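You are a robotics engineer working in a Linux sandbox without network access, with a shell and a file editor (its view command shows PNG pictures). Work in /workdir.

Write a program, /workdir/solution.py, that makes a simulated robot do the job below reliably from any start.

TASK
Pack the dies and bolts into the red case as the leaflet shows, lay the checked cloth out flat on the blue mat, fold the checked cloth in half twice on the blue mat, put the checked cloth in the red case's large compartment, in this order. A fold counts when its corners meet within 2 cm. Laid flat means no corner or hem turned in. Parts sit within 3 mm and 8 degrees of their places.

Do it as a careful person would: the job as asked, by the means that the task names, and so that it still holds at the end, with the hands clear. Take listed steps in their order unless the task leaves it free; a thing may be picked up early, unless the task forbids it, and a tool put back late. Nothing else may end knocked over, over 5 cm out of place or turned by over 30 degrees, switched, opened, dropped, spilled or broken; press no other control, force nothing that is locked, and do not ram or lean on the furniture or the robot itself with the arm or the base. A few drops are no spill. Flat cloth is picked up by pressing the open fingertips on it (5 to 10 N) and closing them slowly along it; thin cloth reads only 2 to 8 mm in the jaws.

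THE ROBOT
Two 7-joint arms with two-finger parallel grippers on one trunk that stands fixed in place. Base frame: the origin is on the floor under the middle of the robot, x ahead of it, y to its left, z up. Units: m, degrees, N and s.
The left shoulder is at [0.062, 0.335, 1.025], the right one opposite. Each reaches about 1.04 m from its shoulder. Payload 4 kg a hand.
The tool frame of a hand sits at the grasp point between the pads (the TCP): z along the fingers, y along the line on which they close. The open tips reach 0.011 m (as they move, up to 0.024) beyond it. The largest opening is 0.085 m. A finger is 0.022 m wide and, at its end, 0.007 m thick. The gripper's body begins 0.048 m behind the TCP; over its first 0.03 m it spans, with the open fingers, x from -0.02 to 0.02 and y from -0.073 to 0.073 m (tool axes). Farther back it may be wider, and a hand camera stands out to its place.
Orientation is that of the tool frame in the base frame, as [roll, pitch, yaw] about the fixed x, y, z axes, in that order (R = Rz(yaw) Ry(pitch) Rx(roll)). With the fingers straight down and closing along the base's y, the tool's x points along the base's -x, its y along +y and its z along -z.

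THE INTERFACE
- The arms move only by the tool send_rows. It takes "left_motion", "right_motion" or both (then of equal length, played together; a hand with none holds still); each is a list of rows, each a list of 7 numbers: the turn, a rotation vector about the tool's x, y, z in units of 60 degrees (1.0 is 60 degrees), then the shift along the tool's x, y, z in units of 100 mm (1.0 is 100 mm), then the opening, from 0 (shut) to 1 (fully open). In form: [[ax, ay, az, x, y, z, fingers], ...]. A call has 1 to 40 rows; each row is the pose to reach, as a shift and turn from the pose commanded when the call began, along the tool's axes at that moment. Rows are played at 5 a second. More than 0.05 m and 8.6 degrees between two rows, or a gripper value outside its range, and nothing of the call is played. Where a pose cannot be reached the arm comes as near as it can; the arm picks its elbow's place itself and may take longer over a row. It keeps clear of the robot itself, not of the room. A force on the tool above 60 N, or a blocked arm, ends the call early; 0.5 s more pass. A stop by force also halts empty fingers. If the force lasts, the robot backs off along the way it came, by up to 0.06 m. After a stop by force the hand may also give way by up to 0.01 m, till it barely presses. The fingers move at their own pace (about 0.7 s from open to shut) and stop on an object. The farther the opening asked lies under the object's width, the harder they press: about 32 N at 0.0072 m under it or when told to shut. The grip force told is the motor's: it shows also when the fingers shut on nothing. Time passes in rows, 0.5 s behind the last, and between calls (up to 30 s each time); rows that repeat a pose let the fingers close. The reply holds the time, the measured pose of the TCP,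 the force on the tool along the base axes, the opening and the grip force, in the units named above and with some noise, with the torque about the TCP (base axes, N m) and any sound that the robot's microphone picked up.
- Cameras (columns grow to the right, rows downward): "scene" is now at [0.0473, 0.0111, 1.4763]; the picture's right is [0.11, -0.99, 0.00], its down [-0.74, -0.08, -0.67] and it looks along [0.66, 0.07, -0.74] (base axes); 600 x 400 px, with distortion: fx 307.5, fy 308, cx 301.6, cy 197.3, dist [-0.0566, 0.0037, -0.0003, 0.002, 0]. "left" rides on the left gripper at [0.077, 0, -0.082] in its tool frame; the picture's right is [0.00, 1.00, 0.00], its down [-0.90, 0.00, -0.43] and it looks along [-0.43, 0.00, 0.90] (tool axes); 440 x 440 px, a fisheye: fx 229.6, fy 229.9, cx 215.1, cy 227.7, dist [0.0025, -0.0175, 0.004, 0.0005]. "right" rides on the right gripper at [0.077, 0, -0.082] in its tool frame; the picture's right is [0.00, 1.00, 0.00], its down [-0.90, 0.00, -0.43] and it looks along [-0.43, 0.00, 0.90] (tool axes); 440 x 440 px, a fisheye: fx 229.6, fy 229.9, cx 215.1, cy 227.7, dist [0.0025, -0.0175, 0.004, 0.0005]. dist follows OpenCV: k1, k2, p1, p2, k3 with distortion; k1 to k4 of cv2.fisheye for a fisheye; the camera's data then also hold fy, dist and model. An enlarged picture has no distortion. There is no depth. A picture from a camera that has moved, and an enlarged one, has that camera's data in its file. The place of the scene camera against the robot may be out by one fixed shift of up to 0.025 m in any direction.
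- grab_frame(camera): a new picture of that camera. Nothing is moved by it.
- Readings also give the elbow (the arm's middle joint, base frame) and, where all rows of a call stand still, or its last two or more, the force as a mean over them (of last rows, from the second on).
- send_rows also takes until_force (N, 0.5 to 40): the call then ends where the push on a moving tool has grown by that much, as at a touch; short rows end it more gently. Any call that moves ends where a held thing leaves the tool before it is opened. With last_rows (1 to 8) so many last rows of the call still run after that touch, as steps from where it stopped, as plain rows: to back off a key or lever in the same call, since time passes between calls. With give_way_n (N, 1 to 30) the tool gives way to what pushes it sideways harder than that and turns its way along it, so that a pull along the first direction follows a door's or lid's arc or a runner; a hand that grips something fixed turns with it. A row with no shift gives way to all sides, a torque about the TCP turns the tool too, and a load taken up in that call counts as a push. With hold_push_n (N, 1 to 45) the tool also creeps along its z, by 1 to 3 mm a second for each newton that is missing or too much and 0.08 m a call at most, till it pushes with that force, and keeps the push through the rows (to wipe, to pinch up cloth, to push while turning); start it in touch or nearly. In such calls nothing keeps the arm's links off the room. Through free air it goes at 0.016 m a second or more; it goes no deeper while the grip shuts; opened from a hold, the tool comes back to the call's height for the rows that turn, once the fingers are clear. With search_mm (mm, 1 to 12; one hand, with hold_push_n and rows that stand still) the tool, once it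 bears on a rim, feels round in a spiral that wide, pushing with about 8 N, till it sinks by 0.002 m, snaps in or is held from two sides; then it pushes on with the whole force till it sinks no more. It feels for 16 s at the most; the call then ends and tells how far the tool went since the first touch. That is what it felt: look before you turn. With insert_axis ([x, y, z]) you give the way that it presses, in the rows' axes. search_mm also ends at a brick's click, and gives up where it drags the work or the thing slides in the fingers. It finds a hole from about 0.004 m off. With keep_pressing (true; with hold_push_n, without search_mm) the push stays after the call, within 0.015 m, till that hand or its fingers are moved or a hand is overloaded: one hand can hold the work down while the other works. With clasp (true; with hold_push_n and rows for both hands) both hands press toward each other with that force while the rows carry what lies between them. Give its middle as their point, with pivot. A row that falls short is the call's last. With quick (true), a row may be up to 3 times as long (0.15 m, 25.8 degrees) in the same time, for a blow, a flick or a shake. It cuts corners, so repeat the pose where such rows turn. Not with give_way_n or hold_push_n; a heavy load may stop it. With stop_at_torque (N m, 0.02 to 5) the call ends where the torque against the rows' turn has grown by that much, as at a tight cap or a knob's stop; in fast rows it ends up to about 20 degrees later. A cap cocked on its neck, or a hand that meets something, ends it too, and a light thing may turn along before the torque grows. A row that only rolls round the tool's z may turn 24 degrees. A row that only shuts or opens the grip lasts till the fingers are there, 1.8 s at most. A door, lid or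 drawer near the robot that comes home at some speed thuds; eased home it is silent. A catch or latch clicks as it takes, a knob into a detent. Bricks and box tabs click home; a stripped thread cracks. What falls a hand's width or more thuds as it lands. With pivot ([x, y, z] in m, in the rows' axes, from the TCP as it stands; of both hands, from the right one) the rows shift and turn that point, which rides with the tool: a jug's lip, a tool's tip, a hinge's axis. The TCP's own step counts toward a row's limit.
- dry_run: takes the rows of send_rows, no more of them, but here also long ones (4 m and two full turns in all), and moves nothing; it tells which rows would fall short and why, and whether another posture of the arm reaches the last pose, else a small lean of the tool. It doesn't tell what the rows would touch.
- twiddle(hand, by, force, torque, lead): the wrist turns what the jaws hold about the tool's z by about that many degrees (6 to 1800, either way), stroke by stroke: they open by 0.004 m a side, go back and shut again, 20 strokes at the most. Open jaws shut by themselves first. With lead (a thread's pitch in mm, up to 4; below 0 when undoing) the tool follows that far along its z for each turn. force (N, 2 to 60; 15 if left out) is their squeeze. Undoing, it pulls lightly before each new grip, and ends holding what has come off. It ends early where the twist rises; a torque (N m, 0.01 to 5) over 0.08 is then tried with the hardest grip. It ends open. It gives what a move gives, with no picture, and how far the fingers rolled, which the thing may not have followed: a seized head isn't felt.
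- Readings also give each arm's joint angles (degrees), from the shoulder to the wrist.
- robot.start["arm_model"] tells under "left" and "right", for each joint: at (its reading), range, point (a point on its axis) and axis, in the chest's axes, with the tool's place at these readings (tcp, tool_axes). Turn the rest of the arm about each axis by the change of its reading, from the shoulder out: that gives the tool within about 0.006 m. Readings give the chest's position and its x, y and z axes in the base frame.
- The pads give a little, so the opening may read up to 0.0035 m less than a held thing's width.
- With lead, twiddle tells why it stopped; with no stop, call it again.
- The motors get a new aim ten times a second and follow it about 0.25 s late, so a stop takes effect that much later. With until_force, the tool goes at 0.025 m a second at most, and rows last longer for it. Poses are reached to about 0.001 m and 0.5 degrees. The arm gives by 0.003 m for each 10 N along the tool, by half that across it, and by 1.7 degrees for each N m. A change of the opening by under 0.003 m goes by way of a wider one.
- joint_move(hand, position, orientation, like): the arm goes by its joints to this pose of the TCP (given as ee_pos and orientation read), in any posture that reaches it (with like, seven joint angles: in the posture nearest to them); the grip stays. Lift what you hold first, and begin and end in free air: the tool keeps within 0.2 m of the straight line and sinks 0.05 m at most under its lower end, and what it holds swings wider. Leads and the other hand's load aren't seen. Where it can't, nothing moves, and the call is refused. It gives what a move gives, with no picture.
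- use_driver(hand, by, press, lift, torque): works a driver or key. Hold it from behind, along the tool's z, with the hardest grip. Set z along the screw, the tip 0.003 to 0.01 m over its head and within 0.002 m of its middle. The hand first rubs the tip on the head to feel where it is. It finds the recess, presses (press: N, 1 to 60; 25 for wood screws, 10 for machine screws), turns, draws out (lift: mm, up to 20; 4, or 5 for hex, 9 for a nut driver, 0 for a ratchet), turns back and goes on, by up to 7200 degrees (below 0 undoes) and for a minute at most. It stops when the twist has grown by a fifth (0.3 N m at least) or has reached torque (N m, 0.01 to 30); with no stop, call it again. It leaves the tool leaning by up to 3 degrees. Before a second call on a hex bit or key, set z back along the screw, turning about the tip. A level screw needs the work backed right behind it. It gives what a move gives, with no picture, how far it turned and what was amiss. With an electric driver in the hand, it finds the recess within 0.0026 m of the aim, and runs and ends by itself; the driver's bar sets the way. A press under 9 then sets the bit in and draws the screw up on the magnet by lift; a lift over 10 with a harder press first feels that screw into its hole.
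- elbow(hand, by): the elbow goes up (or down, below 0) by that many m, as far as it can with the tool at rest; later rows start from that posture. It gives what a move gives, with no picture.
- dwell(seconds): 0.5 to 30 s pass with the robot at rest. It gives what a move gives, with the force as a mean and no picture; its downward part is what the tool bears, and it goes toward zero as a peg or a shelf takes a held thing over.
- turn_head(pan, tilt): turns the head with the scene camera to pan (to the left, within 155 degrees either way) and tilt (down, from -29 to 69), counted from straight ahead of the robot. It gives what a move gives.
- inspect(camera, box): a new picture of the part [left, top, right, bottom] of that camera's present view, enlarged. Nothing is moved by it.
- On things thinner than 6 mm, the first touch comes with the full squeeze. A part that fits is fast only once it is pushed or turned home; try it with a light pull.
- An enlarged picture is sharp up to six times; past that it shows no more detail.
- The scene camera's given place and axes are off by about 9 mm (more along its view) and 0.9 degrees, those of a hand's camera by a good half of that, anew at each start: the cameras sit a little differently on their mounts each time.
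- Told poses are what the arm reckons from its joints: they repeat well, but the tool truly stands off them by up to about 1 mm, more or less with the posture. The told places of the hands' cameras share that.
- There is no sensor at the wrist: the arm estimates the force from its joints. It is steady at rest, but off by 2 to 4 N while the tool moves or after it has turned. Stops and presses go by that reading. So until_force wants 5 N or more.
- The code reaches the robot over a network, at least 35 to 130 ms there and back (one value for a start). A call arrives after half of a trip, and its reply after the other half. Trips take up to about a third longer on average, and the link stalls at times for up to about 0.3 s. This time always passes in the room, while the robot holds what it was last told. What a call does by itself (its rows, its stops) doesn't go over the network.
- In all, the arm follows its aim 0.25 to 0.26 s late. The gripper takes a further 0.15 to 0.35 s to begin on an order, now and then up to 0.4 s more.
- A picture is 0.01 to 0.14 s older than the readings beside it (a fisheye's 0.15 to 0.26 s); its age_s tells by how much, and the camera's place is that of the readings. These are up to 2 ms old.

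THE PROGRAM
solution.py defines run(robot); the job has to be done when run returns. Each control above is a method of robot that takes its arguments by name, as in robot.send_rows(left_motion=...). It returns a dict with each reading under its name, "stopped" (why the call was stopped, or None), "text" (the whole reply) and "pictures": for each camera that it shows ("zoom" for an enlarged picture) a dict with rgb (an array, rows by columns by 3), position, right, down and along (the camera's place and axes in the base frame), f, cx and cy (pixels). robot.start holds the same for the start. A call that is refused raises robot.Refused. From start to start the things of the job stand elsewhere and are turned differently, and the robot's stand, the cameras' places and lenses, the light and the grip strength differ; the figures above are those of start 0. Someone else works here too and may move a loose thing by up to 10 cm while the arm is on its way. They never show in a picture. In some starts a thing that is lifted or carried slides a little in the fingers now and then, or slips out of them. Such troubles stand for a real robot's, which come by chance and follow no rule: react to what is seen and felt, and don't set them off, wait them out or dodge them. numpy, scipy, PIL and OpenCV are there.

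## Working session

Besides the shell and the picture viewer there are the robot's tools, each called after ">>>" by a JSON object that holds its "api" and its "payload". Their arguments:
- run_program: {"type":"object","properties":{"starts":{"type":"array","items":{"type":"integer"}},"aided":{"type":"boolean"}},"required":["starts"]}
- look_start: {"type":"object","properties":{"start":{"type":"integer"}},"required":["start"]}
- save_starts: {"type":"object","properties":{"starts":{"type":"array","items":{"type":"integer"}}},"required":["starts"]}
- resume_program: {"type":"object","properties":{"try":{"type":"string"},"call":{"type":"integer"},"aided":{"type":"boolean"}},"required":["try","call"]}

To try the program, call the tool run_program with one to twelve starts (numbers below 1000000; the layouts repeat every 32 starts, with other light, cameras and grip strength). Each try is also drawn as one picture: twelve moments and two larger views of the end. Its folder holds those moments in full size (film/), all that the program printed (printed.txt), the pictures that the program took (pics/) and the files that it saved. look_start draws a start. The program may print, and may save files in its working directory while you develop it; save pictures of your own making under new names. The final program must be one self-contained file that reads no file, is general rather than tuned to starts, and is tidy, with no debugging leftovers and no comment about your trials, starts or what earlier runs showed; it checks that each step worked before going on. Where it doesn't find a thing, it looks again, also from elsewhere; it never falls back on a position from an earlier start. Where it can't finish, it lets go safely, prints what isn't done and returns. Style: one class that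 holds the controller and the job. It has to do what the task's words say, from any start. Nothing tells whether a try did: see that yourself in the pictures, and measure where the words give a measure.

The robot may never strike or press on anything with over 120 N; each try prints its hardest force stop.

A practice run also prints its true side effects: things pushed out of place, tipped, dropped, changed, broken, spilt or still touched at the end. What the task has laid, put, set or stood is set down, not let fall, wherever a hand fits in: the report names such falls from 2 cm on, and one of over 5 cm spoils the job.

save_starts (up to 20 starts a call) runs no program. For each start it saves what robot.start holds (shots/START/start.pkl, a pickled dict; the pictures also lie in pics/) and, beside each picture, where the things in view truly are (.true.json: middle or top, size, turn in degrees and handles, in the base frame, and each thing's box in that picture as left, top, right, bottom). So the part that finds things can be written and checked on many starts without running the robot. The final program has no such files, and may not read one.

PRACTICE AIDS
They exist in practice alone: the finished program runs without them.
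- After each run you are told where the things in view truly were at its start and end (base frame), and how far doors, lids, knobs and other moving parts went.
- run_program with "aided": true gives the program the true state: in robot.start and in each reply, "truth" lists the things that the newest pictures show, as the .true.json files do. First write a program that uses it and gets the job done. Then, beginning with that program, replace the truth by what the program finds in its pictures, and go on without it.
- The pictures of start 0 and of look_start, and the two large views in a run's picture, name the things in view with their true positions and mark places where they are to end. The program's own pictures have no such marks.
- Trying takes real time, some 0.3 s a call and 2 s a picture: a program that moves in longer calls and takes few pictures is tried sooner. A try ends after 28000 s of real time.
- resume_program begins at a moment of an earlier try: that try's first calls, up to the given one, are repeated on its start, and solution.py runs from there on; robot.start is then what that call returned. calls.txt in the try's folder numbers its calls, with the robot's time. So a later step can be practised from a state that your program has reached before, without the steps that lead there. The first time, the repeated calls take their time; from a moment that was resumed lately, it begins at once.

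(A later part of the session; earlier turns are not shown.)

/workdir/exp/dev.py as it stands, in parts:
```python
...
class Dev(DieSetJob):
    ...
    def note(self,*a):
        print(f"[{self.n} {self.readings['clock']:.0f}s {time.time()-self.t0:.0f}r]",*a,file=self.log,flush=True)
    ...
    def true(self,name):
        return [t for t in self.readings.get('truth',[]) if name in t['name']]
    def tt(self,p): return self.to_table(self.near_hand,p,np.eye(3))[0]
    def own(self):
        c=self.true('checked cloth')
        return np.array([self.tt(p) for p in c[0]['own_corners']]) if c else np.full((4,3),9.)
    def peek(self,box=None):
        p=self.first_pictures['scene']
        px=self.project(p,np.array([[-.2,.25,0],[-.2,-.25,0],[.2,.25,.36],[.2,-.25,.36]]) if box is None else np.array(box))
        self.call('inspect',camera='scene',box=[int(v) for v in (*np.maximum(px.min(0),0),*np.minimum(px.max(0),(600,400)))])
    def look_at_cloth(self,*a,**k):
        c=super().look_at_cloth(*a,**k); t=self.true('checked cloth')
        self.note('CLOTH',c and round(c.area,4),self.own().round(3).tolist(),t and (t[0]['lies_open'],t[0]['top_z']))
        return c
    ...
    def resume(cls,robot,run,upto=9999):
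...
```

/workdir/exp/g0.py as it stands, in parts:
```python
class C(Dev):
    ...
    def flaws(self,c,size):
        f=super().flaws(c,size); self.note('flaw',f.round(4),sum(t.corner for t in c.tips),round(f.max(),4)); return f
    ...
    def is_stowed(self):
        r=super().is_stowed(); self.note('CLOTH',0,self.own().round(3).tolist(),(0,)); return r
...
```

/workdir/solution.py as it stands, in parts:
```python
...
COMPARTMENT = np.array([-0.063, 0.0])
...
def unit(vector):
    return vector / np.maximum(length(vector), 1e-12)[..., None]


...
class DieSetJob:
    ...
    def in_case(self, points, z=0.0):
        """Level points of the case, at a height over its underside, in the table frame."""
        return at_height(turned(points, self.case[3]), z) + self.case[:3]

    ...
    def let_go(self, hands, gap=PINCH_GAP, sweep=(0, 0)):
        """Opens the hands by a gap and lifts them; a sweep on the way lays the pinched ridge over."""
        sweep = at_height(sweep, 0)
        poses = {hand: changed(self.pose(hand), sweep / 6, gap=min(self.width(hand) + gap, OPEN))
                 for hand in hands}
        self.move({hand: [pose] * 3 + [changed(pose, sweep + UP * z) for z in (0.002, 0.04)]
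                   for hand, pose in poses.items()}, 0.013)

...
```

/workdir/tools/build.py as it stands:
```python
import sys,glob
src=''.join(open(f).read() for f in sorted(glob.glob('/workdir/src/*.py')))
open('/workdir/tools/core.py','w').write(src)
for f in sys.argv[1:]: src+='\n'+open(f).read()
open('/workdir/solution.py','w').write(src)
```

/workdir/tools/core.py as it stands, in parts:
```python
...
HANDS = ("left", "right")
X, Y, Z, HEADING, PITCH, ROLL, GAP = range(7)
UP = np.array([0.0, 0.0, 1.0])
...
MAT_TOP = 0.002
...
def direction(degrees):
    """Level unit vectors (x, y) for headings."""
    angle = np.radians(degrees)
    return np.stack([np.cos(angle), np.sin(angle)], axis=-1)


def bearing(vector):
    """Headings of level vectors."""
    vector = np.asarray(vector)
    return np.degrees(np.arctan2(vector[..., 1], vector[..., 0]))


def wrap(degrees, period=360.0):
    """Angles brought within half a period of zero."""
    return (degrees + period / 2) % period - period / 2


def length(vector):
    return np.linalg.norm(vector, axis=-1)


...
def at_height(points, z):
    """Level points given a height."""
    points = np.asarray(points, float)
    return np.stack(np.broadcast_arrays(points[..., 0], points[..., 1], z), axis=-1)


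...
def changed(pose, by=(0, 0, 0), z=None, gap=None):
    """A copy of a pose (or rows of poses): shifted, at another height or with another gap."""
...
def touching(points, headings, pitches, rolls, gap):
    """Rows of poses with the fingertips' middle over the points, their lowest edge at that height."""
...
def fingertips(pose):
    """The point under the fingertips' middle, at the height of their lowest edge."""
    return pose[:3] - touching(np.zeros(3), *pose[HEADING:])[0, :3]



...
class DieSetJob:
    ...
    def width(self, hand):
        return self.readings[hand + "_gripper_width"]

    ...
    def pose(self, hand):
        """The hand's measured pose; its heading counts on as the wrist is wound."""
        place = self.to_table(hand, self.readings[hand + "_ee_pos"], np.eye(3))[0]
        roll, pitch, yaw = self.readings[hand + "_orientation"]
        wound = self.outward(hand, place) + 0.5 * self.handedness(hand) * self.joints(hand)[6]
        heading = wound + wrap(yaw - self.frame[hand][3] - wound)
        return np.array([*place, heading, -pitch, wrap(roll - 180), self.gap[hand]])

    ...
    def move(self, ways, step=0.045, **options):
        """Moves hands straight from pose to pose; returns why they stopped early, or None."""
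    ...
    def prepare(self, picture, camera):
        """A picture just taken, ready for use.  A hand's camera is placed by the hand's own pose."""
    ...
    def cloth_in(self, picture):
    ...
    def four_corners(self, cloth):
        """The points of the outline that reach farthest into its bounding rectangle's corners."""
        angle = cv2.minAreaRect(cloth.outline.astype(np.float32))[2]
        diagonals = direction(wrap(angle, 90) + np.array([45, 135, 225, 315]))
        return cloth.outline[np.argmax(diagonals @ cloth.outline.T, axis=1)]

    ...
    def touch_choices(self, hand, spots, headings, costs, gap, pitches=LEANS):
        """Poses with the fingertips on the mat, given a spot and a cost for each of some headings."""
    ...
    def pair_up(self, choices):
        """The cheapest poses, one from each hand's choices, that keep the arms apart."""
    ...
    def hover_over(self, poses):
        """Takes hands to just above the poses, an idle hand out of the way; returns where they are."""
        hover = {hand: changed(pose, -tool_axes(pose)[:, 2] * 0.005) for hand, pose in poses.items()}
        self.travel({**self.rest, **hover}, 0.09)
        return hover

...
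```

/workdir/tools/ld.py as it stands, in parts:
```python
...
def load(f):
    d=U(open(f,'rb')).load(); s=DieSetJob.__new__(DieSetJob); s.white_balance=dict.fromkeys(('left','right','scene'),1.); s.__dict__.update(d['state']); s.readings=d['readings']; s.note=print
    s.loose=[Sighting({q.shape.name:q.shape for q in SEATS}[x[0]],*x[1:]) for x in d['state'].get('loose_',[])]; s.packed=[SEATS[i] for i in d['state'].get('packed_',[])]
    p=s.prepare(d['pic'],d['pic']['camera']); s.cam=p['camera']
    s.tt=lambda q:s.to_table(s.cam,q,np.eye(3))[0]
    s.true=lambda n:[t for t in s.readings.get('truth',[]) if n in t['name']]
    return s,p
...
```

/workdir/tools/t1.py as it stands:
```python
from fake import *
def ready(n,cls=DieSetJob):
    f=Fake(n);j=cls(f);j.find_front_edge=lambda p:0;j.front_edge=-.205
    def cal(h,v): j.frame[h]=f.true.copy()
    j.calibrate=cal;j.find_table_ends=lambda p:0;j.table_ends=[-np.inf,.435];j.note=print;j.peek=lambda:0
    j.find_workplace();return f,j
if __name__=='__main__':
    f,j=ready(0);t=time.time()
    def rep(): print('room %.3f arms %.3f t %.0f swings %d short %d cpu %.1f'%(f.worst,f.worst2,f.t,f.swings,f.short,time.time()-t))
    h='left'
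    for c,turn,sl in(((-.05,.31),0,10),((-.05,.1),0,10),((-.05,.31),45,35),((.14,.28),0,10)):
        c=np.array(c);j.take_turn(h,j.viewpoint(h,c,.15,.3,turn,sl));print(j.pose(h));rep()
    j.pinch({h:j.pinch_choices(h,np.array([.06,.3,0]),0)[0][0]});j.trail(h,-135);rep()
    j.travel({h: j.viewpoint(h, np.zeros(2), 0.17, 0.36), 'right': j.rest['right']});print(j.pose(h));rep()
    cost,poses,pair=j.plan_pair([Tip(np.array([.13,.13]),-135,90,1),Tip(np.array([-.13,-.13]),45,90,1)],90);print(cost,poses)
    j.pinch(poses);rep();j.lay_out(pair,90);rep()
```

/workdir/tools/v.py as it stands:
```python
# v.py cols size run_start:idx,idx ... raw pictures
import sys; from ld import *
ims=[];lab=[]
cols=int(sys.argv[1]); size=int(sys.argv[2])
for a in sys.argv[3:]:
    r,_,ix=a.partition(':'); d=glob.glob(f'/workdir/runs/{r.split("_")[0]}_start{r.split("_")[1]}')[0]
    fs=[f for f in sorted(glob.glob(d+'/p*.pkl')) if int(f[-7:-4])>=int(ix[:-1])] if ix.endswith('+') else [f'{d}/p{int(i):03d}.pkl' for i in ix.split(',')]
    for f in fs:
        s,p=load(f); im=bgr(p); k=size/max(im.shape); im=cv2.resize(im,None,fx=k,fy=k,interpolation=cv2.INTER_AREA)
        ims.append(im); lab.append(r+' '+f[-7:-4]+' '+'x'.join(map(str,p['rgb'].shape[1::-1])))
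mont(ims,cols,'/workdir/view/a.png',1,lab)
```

View /workdir/view/a.png

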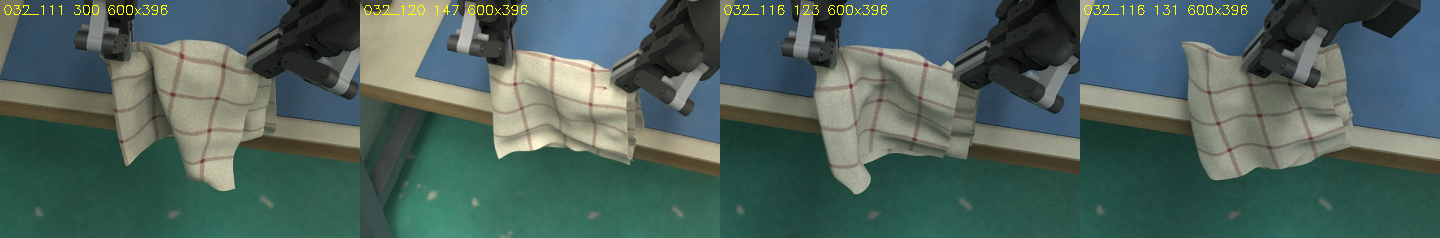

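```bash
cd /workdir; cat > exp/g2.py <<'E'
class E(C):
    def at(self,p,heading,pitch,roll=0,gap=0.):
        q=touching(np.array(p,float),np.array([heading],float),pitch,roll,gap)[0]; return q
    def thru(self,*st,**o): return self.go({h:[q[h] for q in st] for h in st[0]},**o)
    def see(self,size=None):
        c=self.look_at_cloth()
        if size: self.flaws(c,size)
        return c
    def last(self):
        import glob
        d=pickle.load(open([f for f in sorted(glob.glob(f'/workdir/runs/{FROM[0]}/p*.pkl')) if int(f[-7:-4])<=FROM[1]][-1],'rb'))
        return self.cloth_in(self.prepare(d['pic'],d['pic']['camera']))
    def rel(self,tag):
        o=self.own()
        self.note('X',tag,*[(h[0],round(self.width(h)*1000,1),[((q-fingertips(self.pose(h)))*1000).round().astype(int).tolist() for q in o if length((q-fingertips(self.pose(h)))[:2])<.09]) for h in HANDS if self.gap[h]<.03])
    def close(self,h,r=.06):
        p=fingertips(self.pose(h)); self.peek([p+(r,r,.01),p-(r,r,.05)])
    def shut(self,poses,n=8,shift=None,step=.006):
        hover=self.hover_over(poses); k=int(max(p[GAP] for p in poses.values())/step); ks=[1]*5+list(np.linspace(1,0,k+1)[1:])+[0]
        self.move({h:[changed(p,at_height((shift or {}).get(h,(0,0)),0)*(1-a),gap=p[GAP]*b) for a,b in zip(ks,ks[1:])] for h,p in hover.items()},hold_push_n=n)
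    def lift(self,hs,z): self.move({h:[changed(self.pose(h),UP*z)]*2 for h in hs},.02)
def run(robot):
    s=E.resume(robot,*FROM); s.CAP=9999
    k=int(open('/workdir/K').read()); open('/workdir/K','w').write(str(k+1))
    try: go(s,k)
    except Exception: s.note(traceback.format_exc()); print('EXC',traceback.format_exc()[-300:])
    for l in open('log.txt'):
        if '] X' in l: print(l.strip().replace(', ',','))
E
cat > exp/x.py <<'E'
FROM=('032_start111',117)
def go(s,k):
    c=s.last(); K=s.four_corners(c); P={}
    for h,i,(d,gap,pitch) in zip(HANDS,(1,2),[((.016,.062,0),(.024,.08,12))][k]):
        u=direction(-45 if h=='left' else 45); P[h]=s.at((*(K[i]+u*d),MAT_TOP),bearing(u),pitch,0,gap)
    s.shut(P); s.close('left'); s.rel('shut'); s.lift(HANDS,.04); s.close('left'); s.close('right'); s.rel('lift')
E
echo 0 > K; python3 tools/build.py exp/dev.py exp/g0.py exp/g2.py exp/x.py; sed -n '117,118p' runs/032_start111/calls.txt | cut -c1-100
```

```text
117 348.9 s inspect
118 351.9 s send_rows
```

>>> {"api": "resume_program", "payload": {"try": "032_start111", "call": 117, "aided": true}}

```text
start 111: the program ran to its end; ended at 368 s after 7 calls; force stops 0; side effects: dc cloth is still touched; picture: runs/033_start111/film.png
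truly, at the start (base frame, m): small socket die middle [0.695, 0.282, 0.751], turned 53.0 degrees; small spigot die middle [0.623, 0.409, 0.751], turned 45.0 degrees; medium socket die middle [0.623, 0.114, 0.754], turned -98.0 degrees; medium spigot die middle [0.63, 0.221, 0.754], turned -8.0 degrees; large socket die middle [0.521, 0.417, 0.753], turned -86.0 degrees; large spigot die middle [0.756, 0.428, 0.753], turned 34.0 degrees; die bolt middle [0.659, 0.454, 0.761], turned -129.0 degrees; die bolt middle [0.614, 0.357, 0.761], turned -71.0 degrees; checked cloth middle [0.842, 0.368, 0.756], its own corners [[0.801, 0.444, 0.743], [0.867, 0.427, 0.742], [0.807, 0.256, 0.741], [0.779, 0.409, 0.741]], 25% lying open; blue mat top [0.697, 0.06, 0.742], turned -90.0 degrees; red case's large compartment top [0.629, -0.245, 0.744], turned -90.0 degrees
truly, at the end (base frame, m): small socket die middle [0.695, 0.282, 0.751], turned 53.0 degrees; small spigot die middle [0.623, 0.409, 0.751], turned 45.0 degrees; medium socket die middle [0.519, 0.322, 0.752], turned -102.0 degrees; medium spigot die middle [0.632, 0.23, 0.754], turned -14.0 degrees; large socket die middle [0.521, 0.417, 0.753], turned -86.0 degrees; large spigot die middle [0.756, 0.428, 0.753], turned 34.0 degrees; die bolt middle [0.659, 0.454, 0.761], turned -129.0 degrees; die bolt middle [0.614, 0.357, 0.761], turned -71.0 degrees; checked cloth middle [0.621, 0.055, 0.761], its own corners [[0.566, -0.075, 0.779], [0.576, 0.179, 0.78], [0.574, 0.181, 0.784], [0.573, -0.068, 0.794]], 40% lying open; blue mat top [0.697, 0.06, 0.742], turned -90.0 degrees; red case's large compartment top [0.629, -0.245, 0.744], turned -90.0 degrees; red die case middle [0.692, -0.245, 0.752], turned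 -90.0 degrees; leaflet middle [1.004, -0.002, 0.873], turned -94.0 degrees
[4 367s 83r] X shut ('l',2.0,[[1,-2,0],[-1,0,4]]) ('r',4.4,[[-17,-20,2],[-12,-11,17]])
[7 368s 94r] X lift ('l',2.0,[[2,-2,0],[-1,0,3]]) ('r',2.4,[[-18,-19,2],[-11,-12,17]])
```

```bash
cd /workdir/tools; python3 v.py 3 450 033_111:4,6,7
```

```text
(no output)
```

View /workdir/view/a.png

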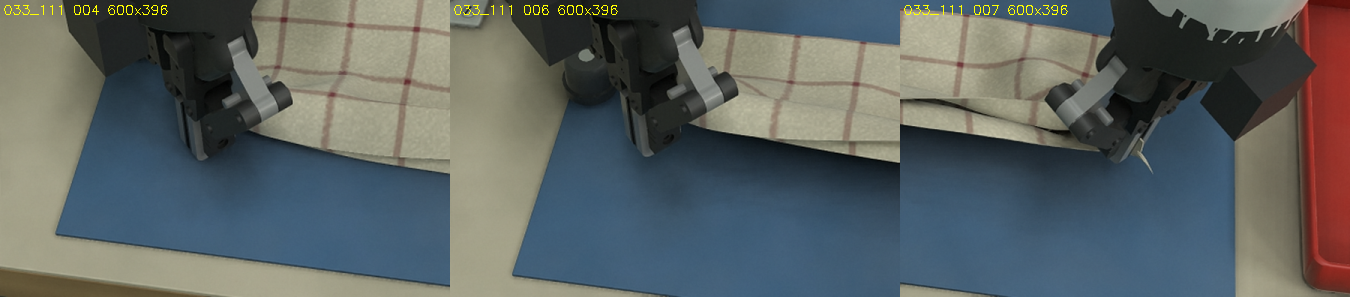

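```bash
cd /workdir; cat > exp/f2.py <<'E'
def fold2(s,c,d=(.024,.022),pt=(30,0),gap=(.06,.074),din=(.018,.012),yaw=90):
    K=s.four_corners(c); H=('right','left'); U=(-45,-135); HD=(-45,45)
    P={h:s.at((*(K[i]+direction(u)*dd),MAT_TOP),hd,p,0,g) for h,i,u,hd,dd,p,g in zip(H,(1,0),U,HD,d,pt,gap)}
    s.shut(P); s.lift(HANDS,.01); s.rel('shut')
    A={h:fingertips(s.pose(h)) for h in H}; B={h:at_height(K[i]+direction(u)*dd,0) for h,i,u,dd in zip(H,(2,3),(45,135),din)}
    st=[{h:s.at((*(A[h]+(B[h]-A[h])*k)[:2],z),hd+sg*yaw*k,p) for h,hd,sg,p in zip(H,HD,(1,-1),pt)} for k,z in((.25,.06),(.5,.105),(.75,.065),(1,.009))]
    s.thru(*st[:2],step=.025); s.peek([[-.15,.15,0],[0,-.15,.15]]); s.thru(*st[2:],step=.025); s.rel('down'); s.peek([[-.15,.03,0],[.02,-.17,.03]])
    s.let_go(HANDS,.02); return s.see((.5,.5))
def stow(s,c,d=.024,pt=18,gap=.07):
    K=s.four_corners(c); h='right'; u=unit(K[0]-K[2])
    s.shut({h:s.at((*(K[2]+u*d),MAT_TOP),bearing(u),pt,0,gap)}); s.lift([h],.01); s.rel('shut')
    s.thru({h:s.at((*(K[2]+u*.1),.21),45,0)},step=.025); s.rel('up'); s.peek([[-.15,.1,0],[0,-.2,.22]]); s.note('X',s.tt(s.true('checked cloth')[0]['centre'])-fingertips(s.pose(h)))
    e=s.in_case(COMPARTMENT-.054)[:2]
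    s.thru(*[{h:s.at((*(e+direction(45)*b),z),45,0)} for b,z in((.14,.22),(.14,.175),(.1,.135),(.03,.05),(0,.012))],step=.025)
    s.let_go([h],.02); s.is_stowed()
def gaps(s,tag):
    o=s.own()*1000; s.note('X',tag,o.round().astype(int).tolist(),round(length(o[:,None]-o).max()))
E
cat > exp/x.py <<'E'
FROM=('032_start111',117)
def go(s,k):
    c=fold2(s,s.last()); gaps(s,'fold'); stow(s,c); gaps(s,'stow')
E
cat > b.sh <<'E'
cd /workdir; python3 tools/build.py exp/dev.py exp/g0.py exp/g2.py exp/f2.py exp/x.py; python3 -m py_compile solution.py
E
sh b.sh
```

```text
(no output)
```

>>> {"api": "resume_program", "payload": {"try": "032_start111", "call": 117, "aided": true}}

```text
start 111: the program ran to its end; ended at 357 s after 2 calls; force stops 0; side effects: none; picture: runs/034_start111/film.png
truly, at the start (base frame, m): small socket die middle [0.695, 0.282, 0.751], turned 53.0 degrees; small spigot die middle [0.623, 0.409, 0.751], turned 45.0 degrees; medium socket die middle [0.623, 0.114, 0.754], turned -98.0 degrees; medium spigot die middle [0.63, 0.221, 0.754], turned -8.0 degrees; large socket die middle [0.521, 0.417, 0.753], turned -86.0 degrees; large spigot die middle [0.756, 0.428, 0.753], turned 34.0 degrees; die bolt middle [0.659, 0.454, 0.761], turned -129.0 degrees; die bolt middle [0.614, 0.357, 0.761], turned -71.0 degrees; checked cloth middle [0.842, 0.368, 0.756], its own corners [[0.801, 0.444, 0.743], [0.867, 0.427, 0.742], [0.807, 0.256, 0.741], [0.779, 0.409, 0.741]], 25% lying open; blue mat top [0.697, 0.06, 0.742], turned -90.0 degrees; red case's large compartment top [0.629, -0.245, 0.744], turned -90.0 degrees
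truly, at the end (base frame, m): small socket die middle [0.695, 0.282, 0.751], turned 53.0 degrees; small spigot die middle [0.623, 0.409, 0.751], turned 45.0 degrees; medium socket die middle [0.519, 0.322, 0.752], turned -102.0 degrees; medium spigot die middle [0.632, 0.23, 0.754], turned -14.0 degrees; large socket die middle [0.521, 0.417, 0.753], turned -86.0 degrees; large spigot die middle [0.756, 0.428, 0.753], turned 34.0 degrees; die bolt middle [0.659, 0.454, 0.761], turned -129.0 degrees; die bolt middle [0.614, 0.357, 0.761], turned -71.0 degrees; checked cloth middle [0.624, 0.059, 0.744], its own corners [[0.565, -0.075, 0.745], [0.563, 0.191, 0.747], [0.566, 0.191, 0.751], [0.567, -0.071, 0.745]], 50% lying open; blue mat top [0.697, 0.06, 0.742], turned -90.0 degrees; red case's large compartment top [0.629, -0.245, 0.744], turned -90.0 degrees; leaflet middle [1.004, -0.002, 0.873], turned -94.0 degrees; red die case middle [0.692, -0.245, 0.752], turned -90.0 degrees
EXC            for both in manners[:len(goals) ** 2]))
              ^^^^^^^^^^^^^^^^^^^^^^^^^^^^^^^^^^^^^^^
  File "solution.py", line 553, in go
    raise RuntimeError(f"an arm is held up ({stopped})")
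RuntimeError: an arm is held up (row 1: joint 4 at its end (1 is at the shoulder); short by 0.02 m)
```

```bash
cd /workdir/tools; python3 v.py 3 420 034_111:0+
```

```text
Traceback (most recent call last):
  File "/workdir/tools/v.py", line 11, in <module>
    mont(ims,cols,'/workdir/view/a.png',1,lab)
    ~~~~^^^^^^^^^^^^^^^^^^^^^^^^^^^^^^^^^^^^^^
  File "/workdir/tools/mont.py", line 4, in mont
    h=max(i.shape[0] for i in ims);w=max(i.shape[1] for i in ims)
ValueError: max() iterable argument is empty
```

View /workdir/view/a.png

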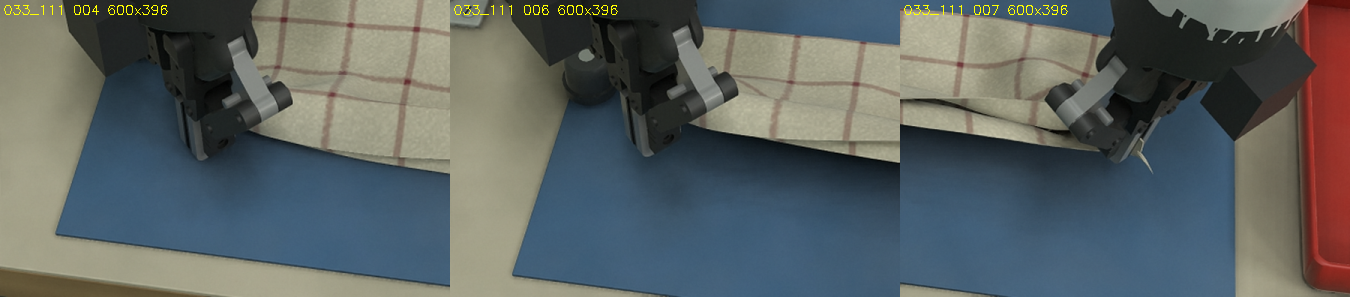

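```bash
cd /workdir/tools; cat > t23.py <<'E'
from t2 import *
for n in (0,24,1,3):
    f,j=ready(n)
    for name,ends,fw in (('left end',[(-.135,.13),(0,.13)],-90),('right end',[(-.135,-.13),(0,-.13)],90),('left end*',[(-.16,.10),(-.028,.10)],-90),('right end*',[(-.16,-.165),(-.028,-.165)],90),('far end',[(.1,.01),(.1,-.122)],180),('near end',[(-.165,.01),(-.165,-.122)],0)):
        ends=np.array(ends); out=[]
        for gap in (.066,0.02):
            best=(np.inf,None)
            for E in (ends,ends[::-1]):
                ch={}
                for h,e,o in zip(HANDS,E,E[::-1]):
                    u=unit(unit(o-e)+direction(fw)); ch[h]=j.touch_choices(h,e+u*.022,(bearing(u),wrap(bearing(u)+180)),0,gap,range(-30,43,6))
                P,c=j.pair_up(ch)
                if c<best[0]: best=(c,[(p[:2].round(2).tolist(),p[3:5].round().astype(int).tolist()) for p in P.values()])
            out.append('%.0f %s'%best)
        print(n,name,' || '.join(out).replace(', ',',').replace('0.','.'))
E
python3 t23.py
```

```text
0 left end inf None || 49 [([-.12,.12],[135,-18]),([-.02,.11],[45,24])]
0 right end inf None || 42 [([-.02,-.11],[-45,12]),([-.12,-.12],[-135,-18])]
0 left end* inf None || 45 [([-.15,.09],[135,-18]),([-.05,.08],[45,18])]
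0 right end* 39 [([-.15,-.16],[45,30]),([-.04,-.15],[-45,0])] || 39 [([-.15,-.16],[45,30]),([-.04,-.15],[-45,0])]
0 far end inf None || inf None
0 near end 47 [([-.15,-.0],[135,-18]),([-.15,-.11],[45,18])] || 32 [([-.15,-.0],[135,-12]),([-.15,-.11],[45,6])]
24 left end 72 [([-.13,.12],[135,-30]),([-.02,.11],[45,42])] || 62 [([-.13,.12],[135,-24]),([-.03,.1],[45,36])]
24 right end inf None || 28 [([-.02,-.11],[-45,0]),([-.13,-.12],[45,24])]
24 left end* inf None || 58 [([-.15,.09],[135,-24]),([-.05,.08],[45,30])]
24 right end* inf None || 33 [([-.04,-.15],[-45,0]),([-.15,-.15],[-135,-18])]
24 far end inf None || inf None
24 near end 45 [([-.15,-.0],[135,-24]),([-.15,-.11],[45,12])] || 31 [([-.15,-.0],[135,-12]),([-.15,-.11],[45,6])]
1 left end inf None || inf None
1 right end 28 [([-.02,-.11],[-45,0]),([-.13,-.12],[45,30])] || 23 [([-.02,-.11],[-45,0]),([-.13,-.12],[45,24])]
1 left end* inf None || inf None
1 right end* 28 [([-.04,-.15],[-45,0]),([-.15,-.16],[45,30])] || 23 [([-.04,-.15],[-45,-6]),([-.15,-.15],[45,18])]
1 far end inf None || inf None
1 near end 38 [([-.15,-.01],[-45,0]),([-.16,-.11],[45,42])] || 30 [([-.15,-.01],[-45,0]),([-.15,-.11],[-135,-18])]
3 left end 28 [([-.12,.12],[-45,24]),([-.01,.12],[45,-6])] || 23 [([-.13,.12],[-45,24]),([-.02,.11],[45,0])]
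3 right end inf None || inf None
3 left end* 28 [([-.15,.09],[-45,30]),([-.04,.08],[45,0])] || 23 [([-.15,.09],[-45,18]),([-.04,.09],[45,-6])]
3 right end* inf None || inf None
3 far end inf None || inf None
3 near end 38 [([-.16,.0],[-45,42]),([-.15,-.11],[45,0])] || 34 [([-.15,-.0],[135,-18]),([-.15,-.11],[45,0])]
```

```bash
cd /workdir; cat > exp/x.py <<'E'
FROM=('032_start111',117)
def go(s,k):
    c=s.last(); K=s.four_corners(c); P={}; V=[((.024,.08,12),(.022,.08,0)),((.023,.07,30),(.023,.07,30)),((.005,.056,-18),(.032,.085,12))][k]; s.note('X',V)
    for h,i,(d,gap,pitch) in zip(HANDS,(1,2),V):
        u=direction(-45 if h=='left' else 45); P[h]=s.at((*(K[i]+u*d),MAT_TOP),bearing(u),pitch,0,gap)
    s.shut(P); s.lift(HANDS,.05); s.rel('lift')
E
echo 0 > K; sh b.sh
```

```text
(no output)
```

>>> {"api": "resume_program", "payload": {"try": "032_start111", "call": 117, "aided": true}}

```text
start 111: the program ran to its end; ended at 369 s after 4 calls; force stops 0; side effects: dc cloth is still touched; picture: runs/035_start111/film.png
truly, at the start (base frame, m): small socket die middle [0.695, 0.282, 0.751], turned 53.0 degrees; small spigot die middle [0.623, 0.409, 0.751], turned 45.0 degrees; medium socket die middle [0.623, 0.114, 0.754], turned -98.0 degrees; medium spigot die middle [0.63, 0.221, 0.754], turned -8.0 degrees; large socket die middle [0.521, 0.417, 0.753], turned -86.0 degrees; large spigot die middle [0.756, 0.428, 0.753], turned 34.0 degrees; die bolt middle [0.659, 0.454, 0.761], turned -129.0 degrees; die bolt middle [0.614, 0.357, 0.761], turned -71.0 degrees; checked cloth middle [0.842, 0.368, 0.756], its own corners [[0.801, 0.444, 0.743], [0.867, 0.427, 0.742], [0.807, 0.256, 0.741], [0.779, 0.409, 0.741]],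 25% lying open; blue mat top [0.697, 0.06, 0.742], turned -90.0 degrees; red case's large compartment top [0.629, -0.245, 0.744], turned -90.0 degrees
truly, at the end (base frame, m): small socket die middle [0.695, 0.282, 0.751], turned 53.0 degrees; small spigot die middle [0.623, 0.409, 0.751], turned 45.0 degrees; medium socket die middle [0.519, 0.322, 0.752], turned -102.0 degrees; medium spigot die middle [0.632, 0.23, 0.754], turned -14.0 degrees; large socket die middle [0.521, 0.417, 0.753], turned -86.0 degrees; large spigot die middle [0.756, 0.428, 0.753], turned 34.0 degrees; die bolt middle [0.659, 0.454, 0.761], turned -129.0 degrees; die bolt middle [0.614, 0.357, 0.761], turned -71.0 degrees; checked cloth middle [0.621, 0.063, 0.766], its own corners [[0.578, -0.062, 0.786], [0.55, 0.182, 0.744], [0.563, 0.192, 0.805], [0.587, -0.054, 0.807]], 40% lying open; blue mat top [0.697, 0.06, 0.742], turned -90.0 degrees; red case's large compartment top [0.629, -0.245, 0.744], turned -90.0 degrees; red die case middle [0.692, -0.245, 0.752], turned -90.0 degrees; leaflet middle [1.004, -0.002, 0.873], turned -94.0 degrees
[0 349s 0r] X ((0.024,0.08,12),(0.022,0.08,0))
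[4 368s 98r] X lift ('l',2.0,[[-30,7,-45],[-17,17,16]]) ('r',2.0,[[-3,-4,-1],[6,5,20]])
```

>>> {"api": "resume_program", "payload": {"try": "032_start111", "call": 117, "aided": true}}

```text
start 111: the program ran to its end; ended at 366 s after 5 calls; force stops 0; side effects: dc cloth is still touched; picture: runs/036_start111/film.png
truly, at the start (base frame, m): small socket die middle [0.695, 0.282, 0.751], turned 53.0 degrees; small spigot die middle [0.623, 0.409, 0.751], turned 45.0 degrees; medium socket die middle [0.623, 0.114, 0.754], turned -98.0 degrees; medium spigot die middle [0.63, 0.221, 0.754], turned -8.0 degrees; large socket die middle [0.521, 0.417, 0.753], turned -86.0 degrees; large spigot die middle [0.756, 0.428, 0.753], turned 34.0 degrees; die bolt middle [0.659, 0.454, 0.761], turned -129.0 degrees; die bolt middle [0.614, 0.357, 0.761], turned -71.0 degrees; checked cloth middle [0.842, 0.368, 0.756], its own corners [[0.801, 0.444, 0.743], [0.867, 0.427, 0.742], [0.807, 0.256, 0.741], [0.779, 0.409, 0.741]], 25% lying open; blue mat top [0.697, 0.06, 0.742], turned -90.0 degrees; red case's large compartment top [0.629, -0.245, 0.744], turned -90.0 degrees
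truly, at the end (base frame, m): small socket die middle [0.695, 0.282, 0.751], turned 53.0 degrees; small spigot die middle [0.623, 0.409, 0.751], turned 45.0 degrees; medium socket die middle [0.519, 0.322, 0.752], turned -102.0 degrees; medium spigot die middle [0.632, 0.23, 0.754], turned -14.0 degrees; large socket die middle [0.521, 0.417, 0.753], turned -86.0 degrees; large spigot die middle [0.756, 0.428, 0.753], turned 34.0 degrees; die bolt middle [0.659, 0.454, 0.761], turned -129.0 degrees; die bolt middle [0.614, 0.357, 0.761], turned -71.0 degrees; checked cloth middle [0.619, 0.056, 0.763], its own corners [[0.57, -0.07, 0.795], [0.557, 0.182, 0.746], [0.57, 0.185, 0.788], [0.57, -0.07, 0.797]], 40% lying open; blue mat top [0.697, 0.06, 0.742], turned -90.0 degrees; red case's large compartment top [0.629, -0.245, 0.744], turned -90.0 degrees; red die case middle [0.692, -0.245, 0.752], turned -90.0 degrees; leaflet middle [1.004, -0.002, 0.873], turned -94.0 degrees
[0 349s 0r] X ((0.023,0.07,30),(0.023,0.07,30))
[5 366s 60r] X lift ('l',2.0,[[-24,8,-42],[-11,11,0]]) ('r',2.0,[[-14,-14,8],[-14,-14,10]])
```

>>> {"api": "resume_program", "payload": {"try": "032_start111", "call": 117, "aided": true}}

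```text
start 111: the program ran to its end; ended at 369 s after 6 calls; force stops 0; side effects: dc cloth is still touched; picture: runs/037_start111/film.png
truly, at the start (base frame, m): small socket die middle [0.695, 0.282, 0.751], turned 53.0 degrees; small spigot die middle [0.623, 0.409, 0.751], turned 45.0 degrees; medium socket die middle [0.623, 0.114, 0.754], turned -98.0 degrees; medium spigot die middle [0.63, 0.221, 0.754], turned -8.0 degrees; large socket die middle [0.521, 0.417, 0.753], turned -86.0 degrees; large spigot die middle [0.756, 0.428, 0.753], turned 34.0 degrees; die bolt middle [0.659, 0.454, 0.761], turned -129.0 degrees; die bolt middle [0.614, 0.357, 0.761], turned -71.0 degrees; checked cloth middle [0.842, 0.368, 0.756], its own corners [[0.801, 0.444, 0.743], [0.867, 0.427, 0.742], [0.807, 0.256, 0.741], [0.779, 0.409, 0.741]], 25% lying open; blue mat top [0.697, 0.06, 0.742], turned -90.0 degrees; red case's large compartment top [0.629, -0.245, 0.744], turned -90.0 degrees
truly, at the end (base frame, m): small socket die middle [0.695, 0.282, 0.751], turned 53.0 degrees; small spigot die middle [0.623, 0.409, 0.751], turned 45.0 degrees; medium socket die middle [0.519, 0.322, 0.752], turned -102.0 degrees; medium spigot die middle [0.632, 0.23, 0.754], turned -14.0 degrees; large socket die middle [0.521, 0.417, 0.753], turned -86.0 degrees; large spigot die middle [0.756, 0.428, 0.753], turned 34.0 degrees; die bolt middle [0.659, 0.454, 0.761], turned -129.0 degrees; die bolt middle [0.614, 0.357, 0.761], turned -71.0 degrees; checked cloth middle [0.623, 0.044, 0.754], its own corners [[0.577, -0.079, 0.788], [0.555, 0.164, 0.745], [0.557, 0.165, 0.749], [0.585, -0.06, 0.819]], 43% lying open; blue mat top [0.697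, 0.06, 0.742], turned -90.0 degrees; red case's large compartment top [0.629, -0.245, 0.744], turned -90.0 degrees; red die case middle [0.692, -0.245, 0.752], turned -90.0 degrees; leaflet middle [1.004, -0.002, 0.873], turned -94.0 degrees
[0 349s 0r] X ((0.005,0.056,-18),(0.032,0.085,12))
[6 369s 109r] X lift ('l',0.4,[[-12,-25,-44],[-10,-24,-40]]) ('r',8.8,[[-13,-27,1],[-5,-8,32]])
```

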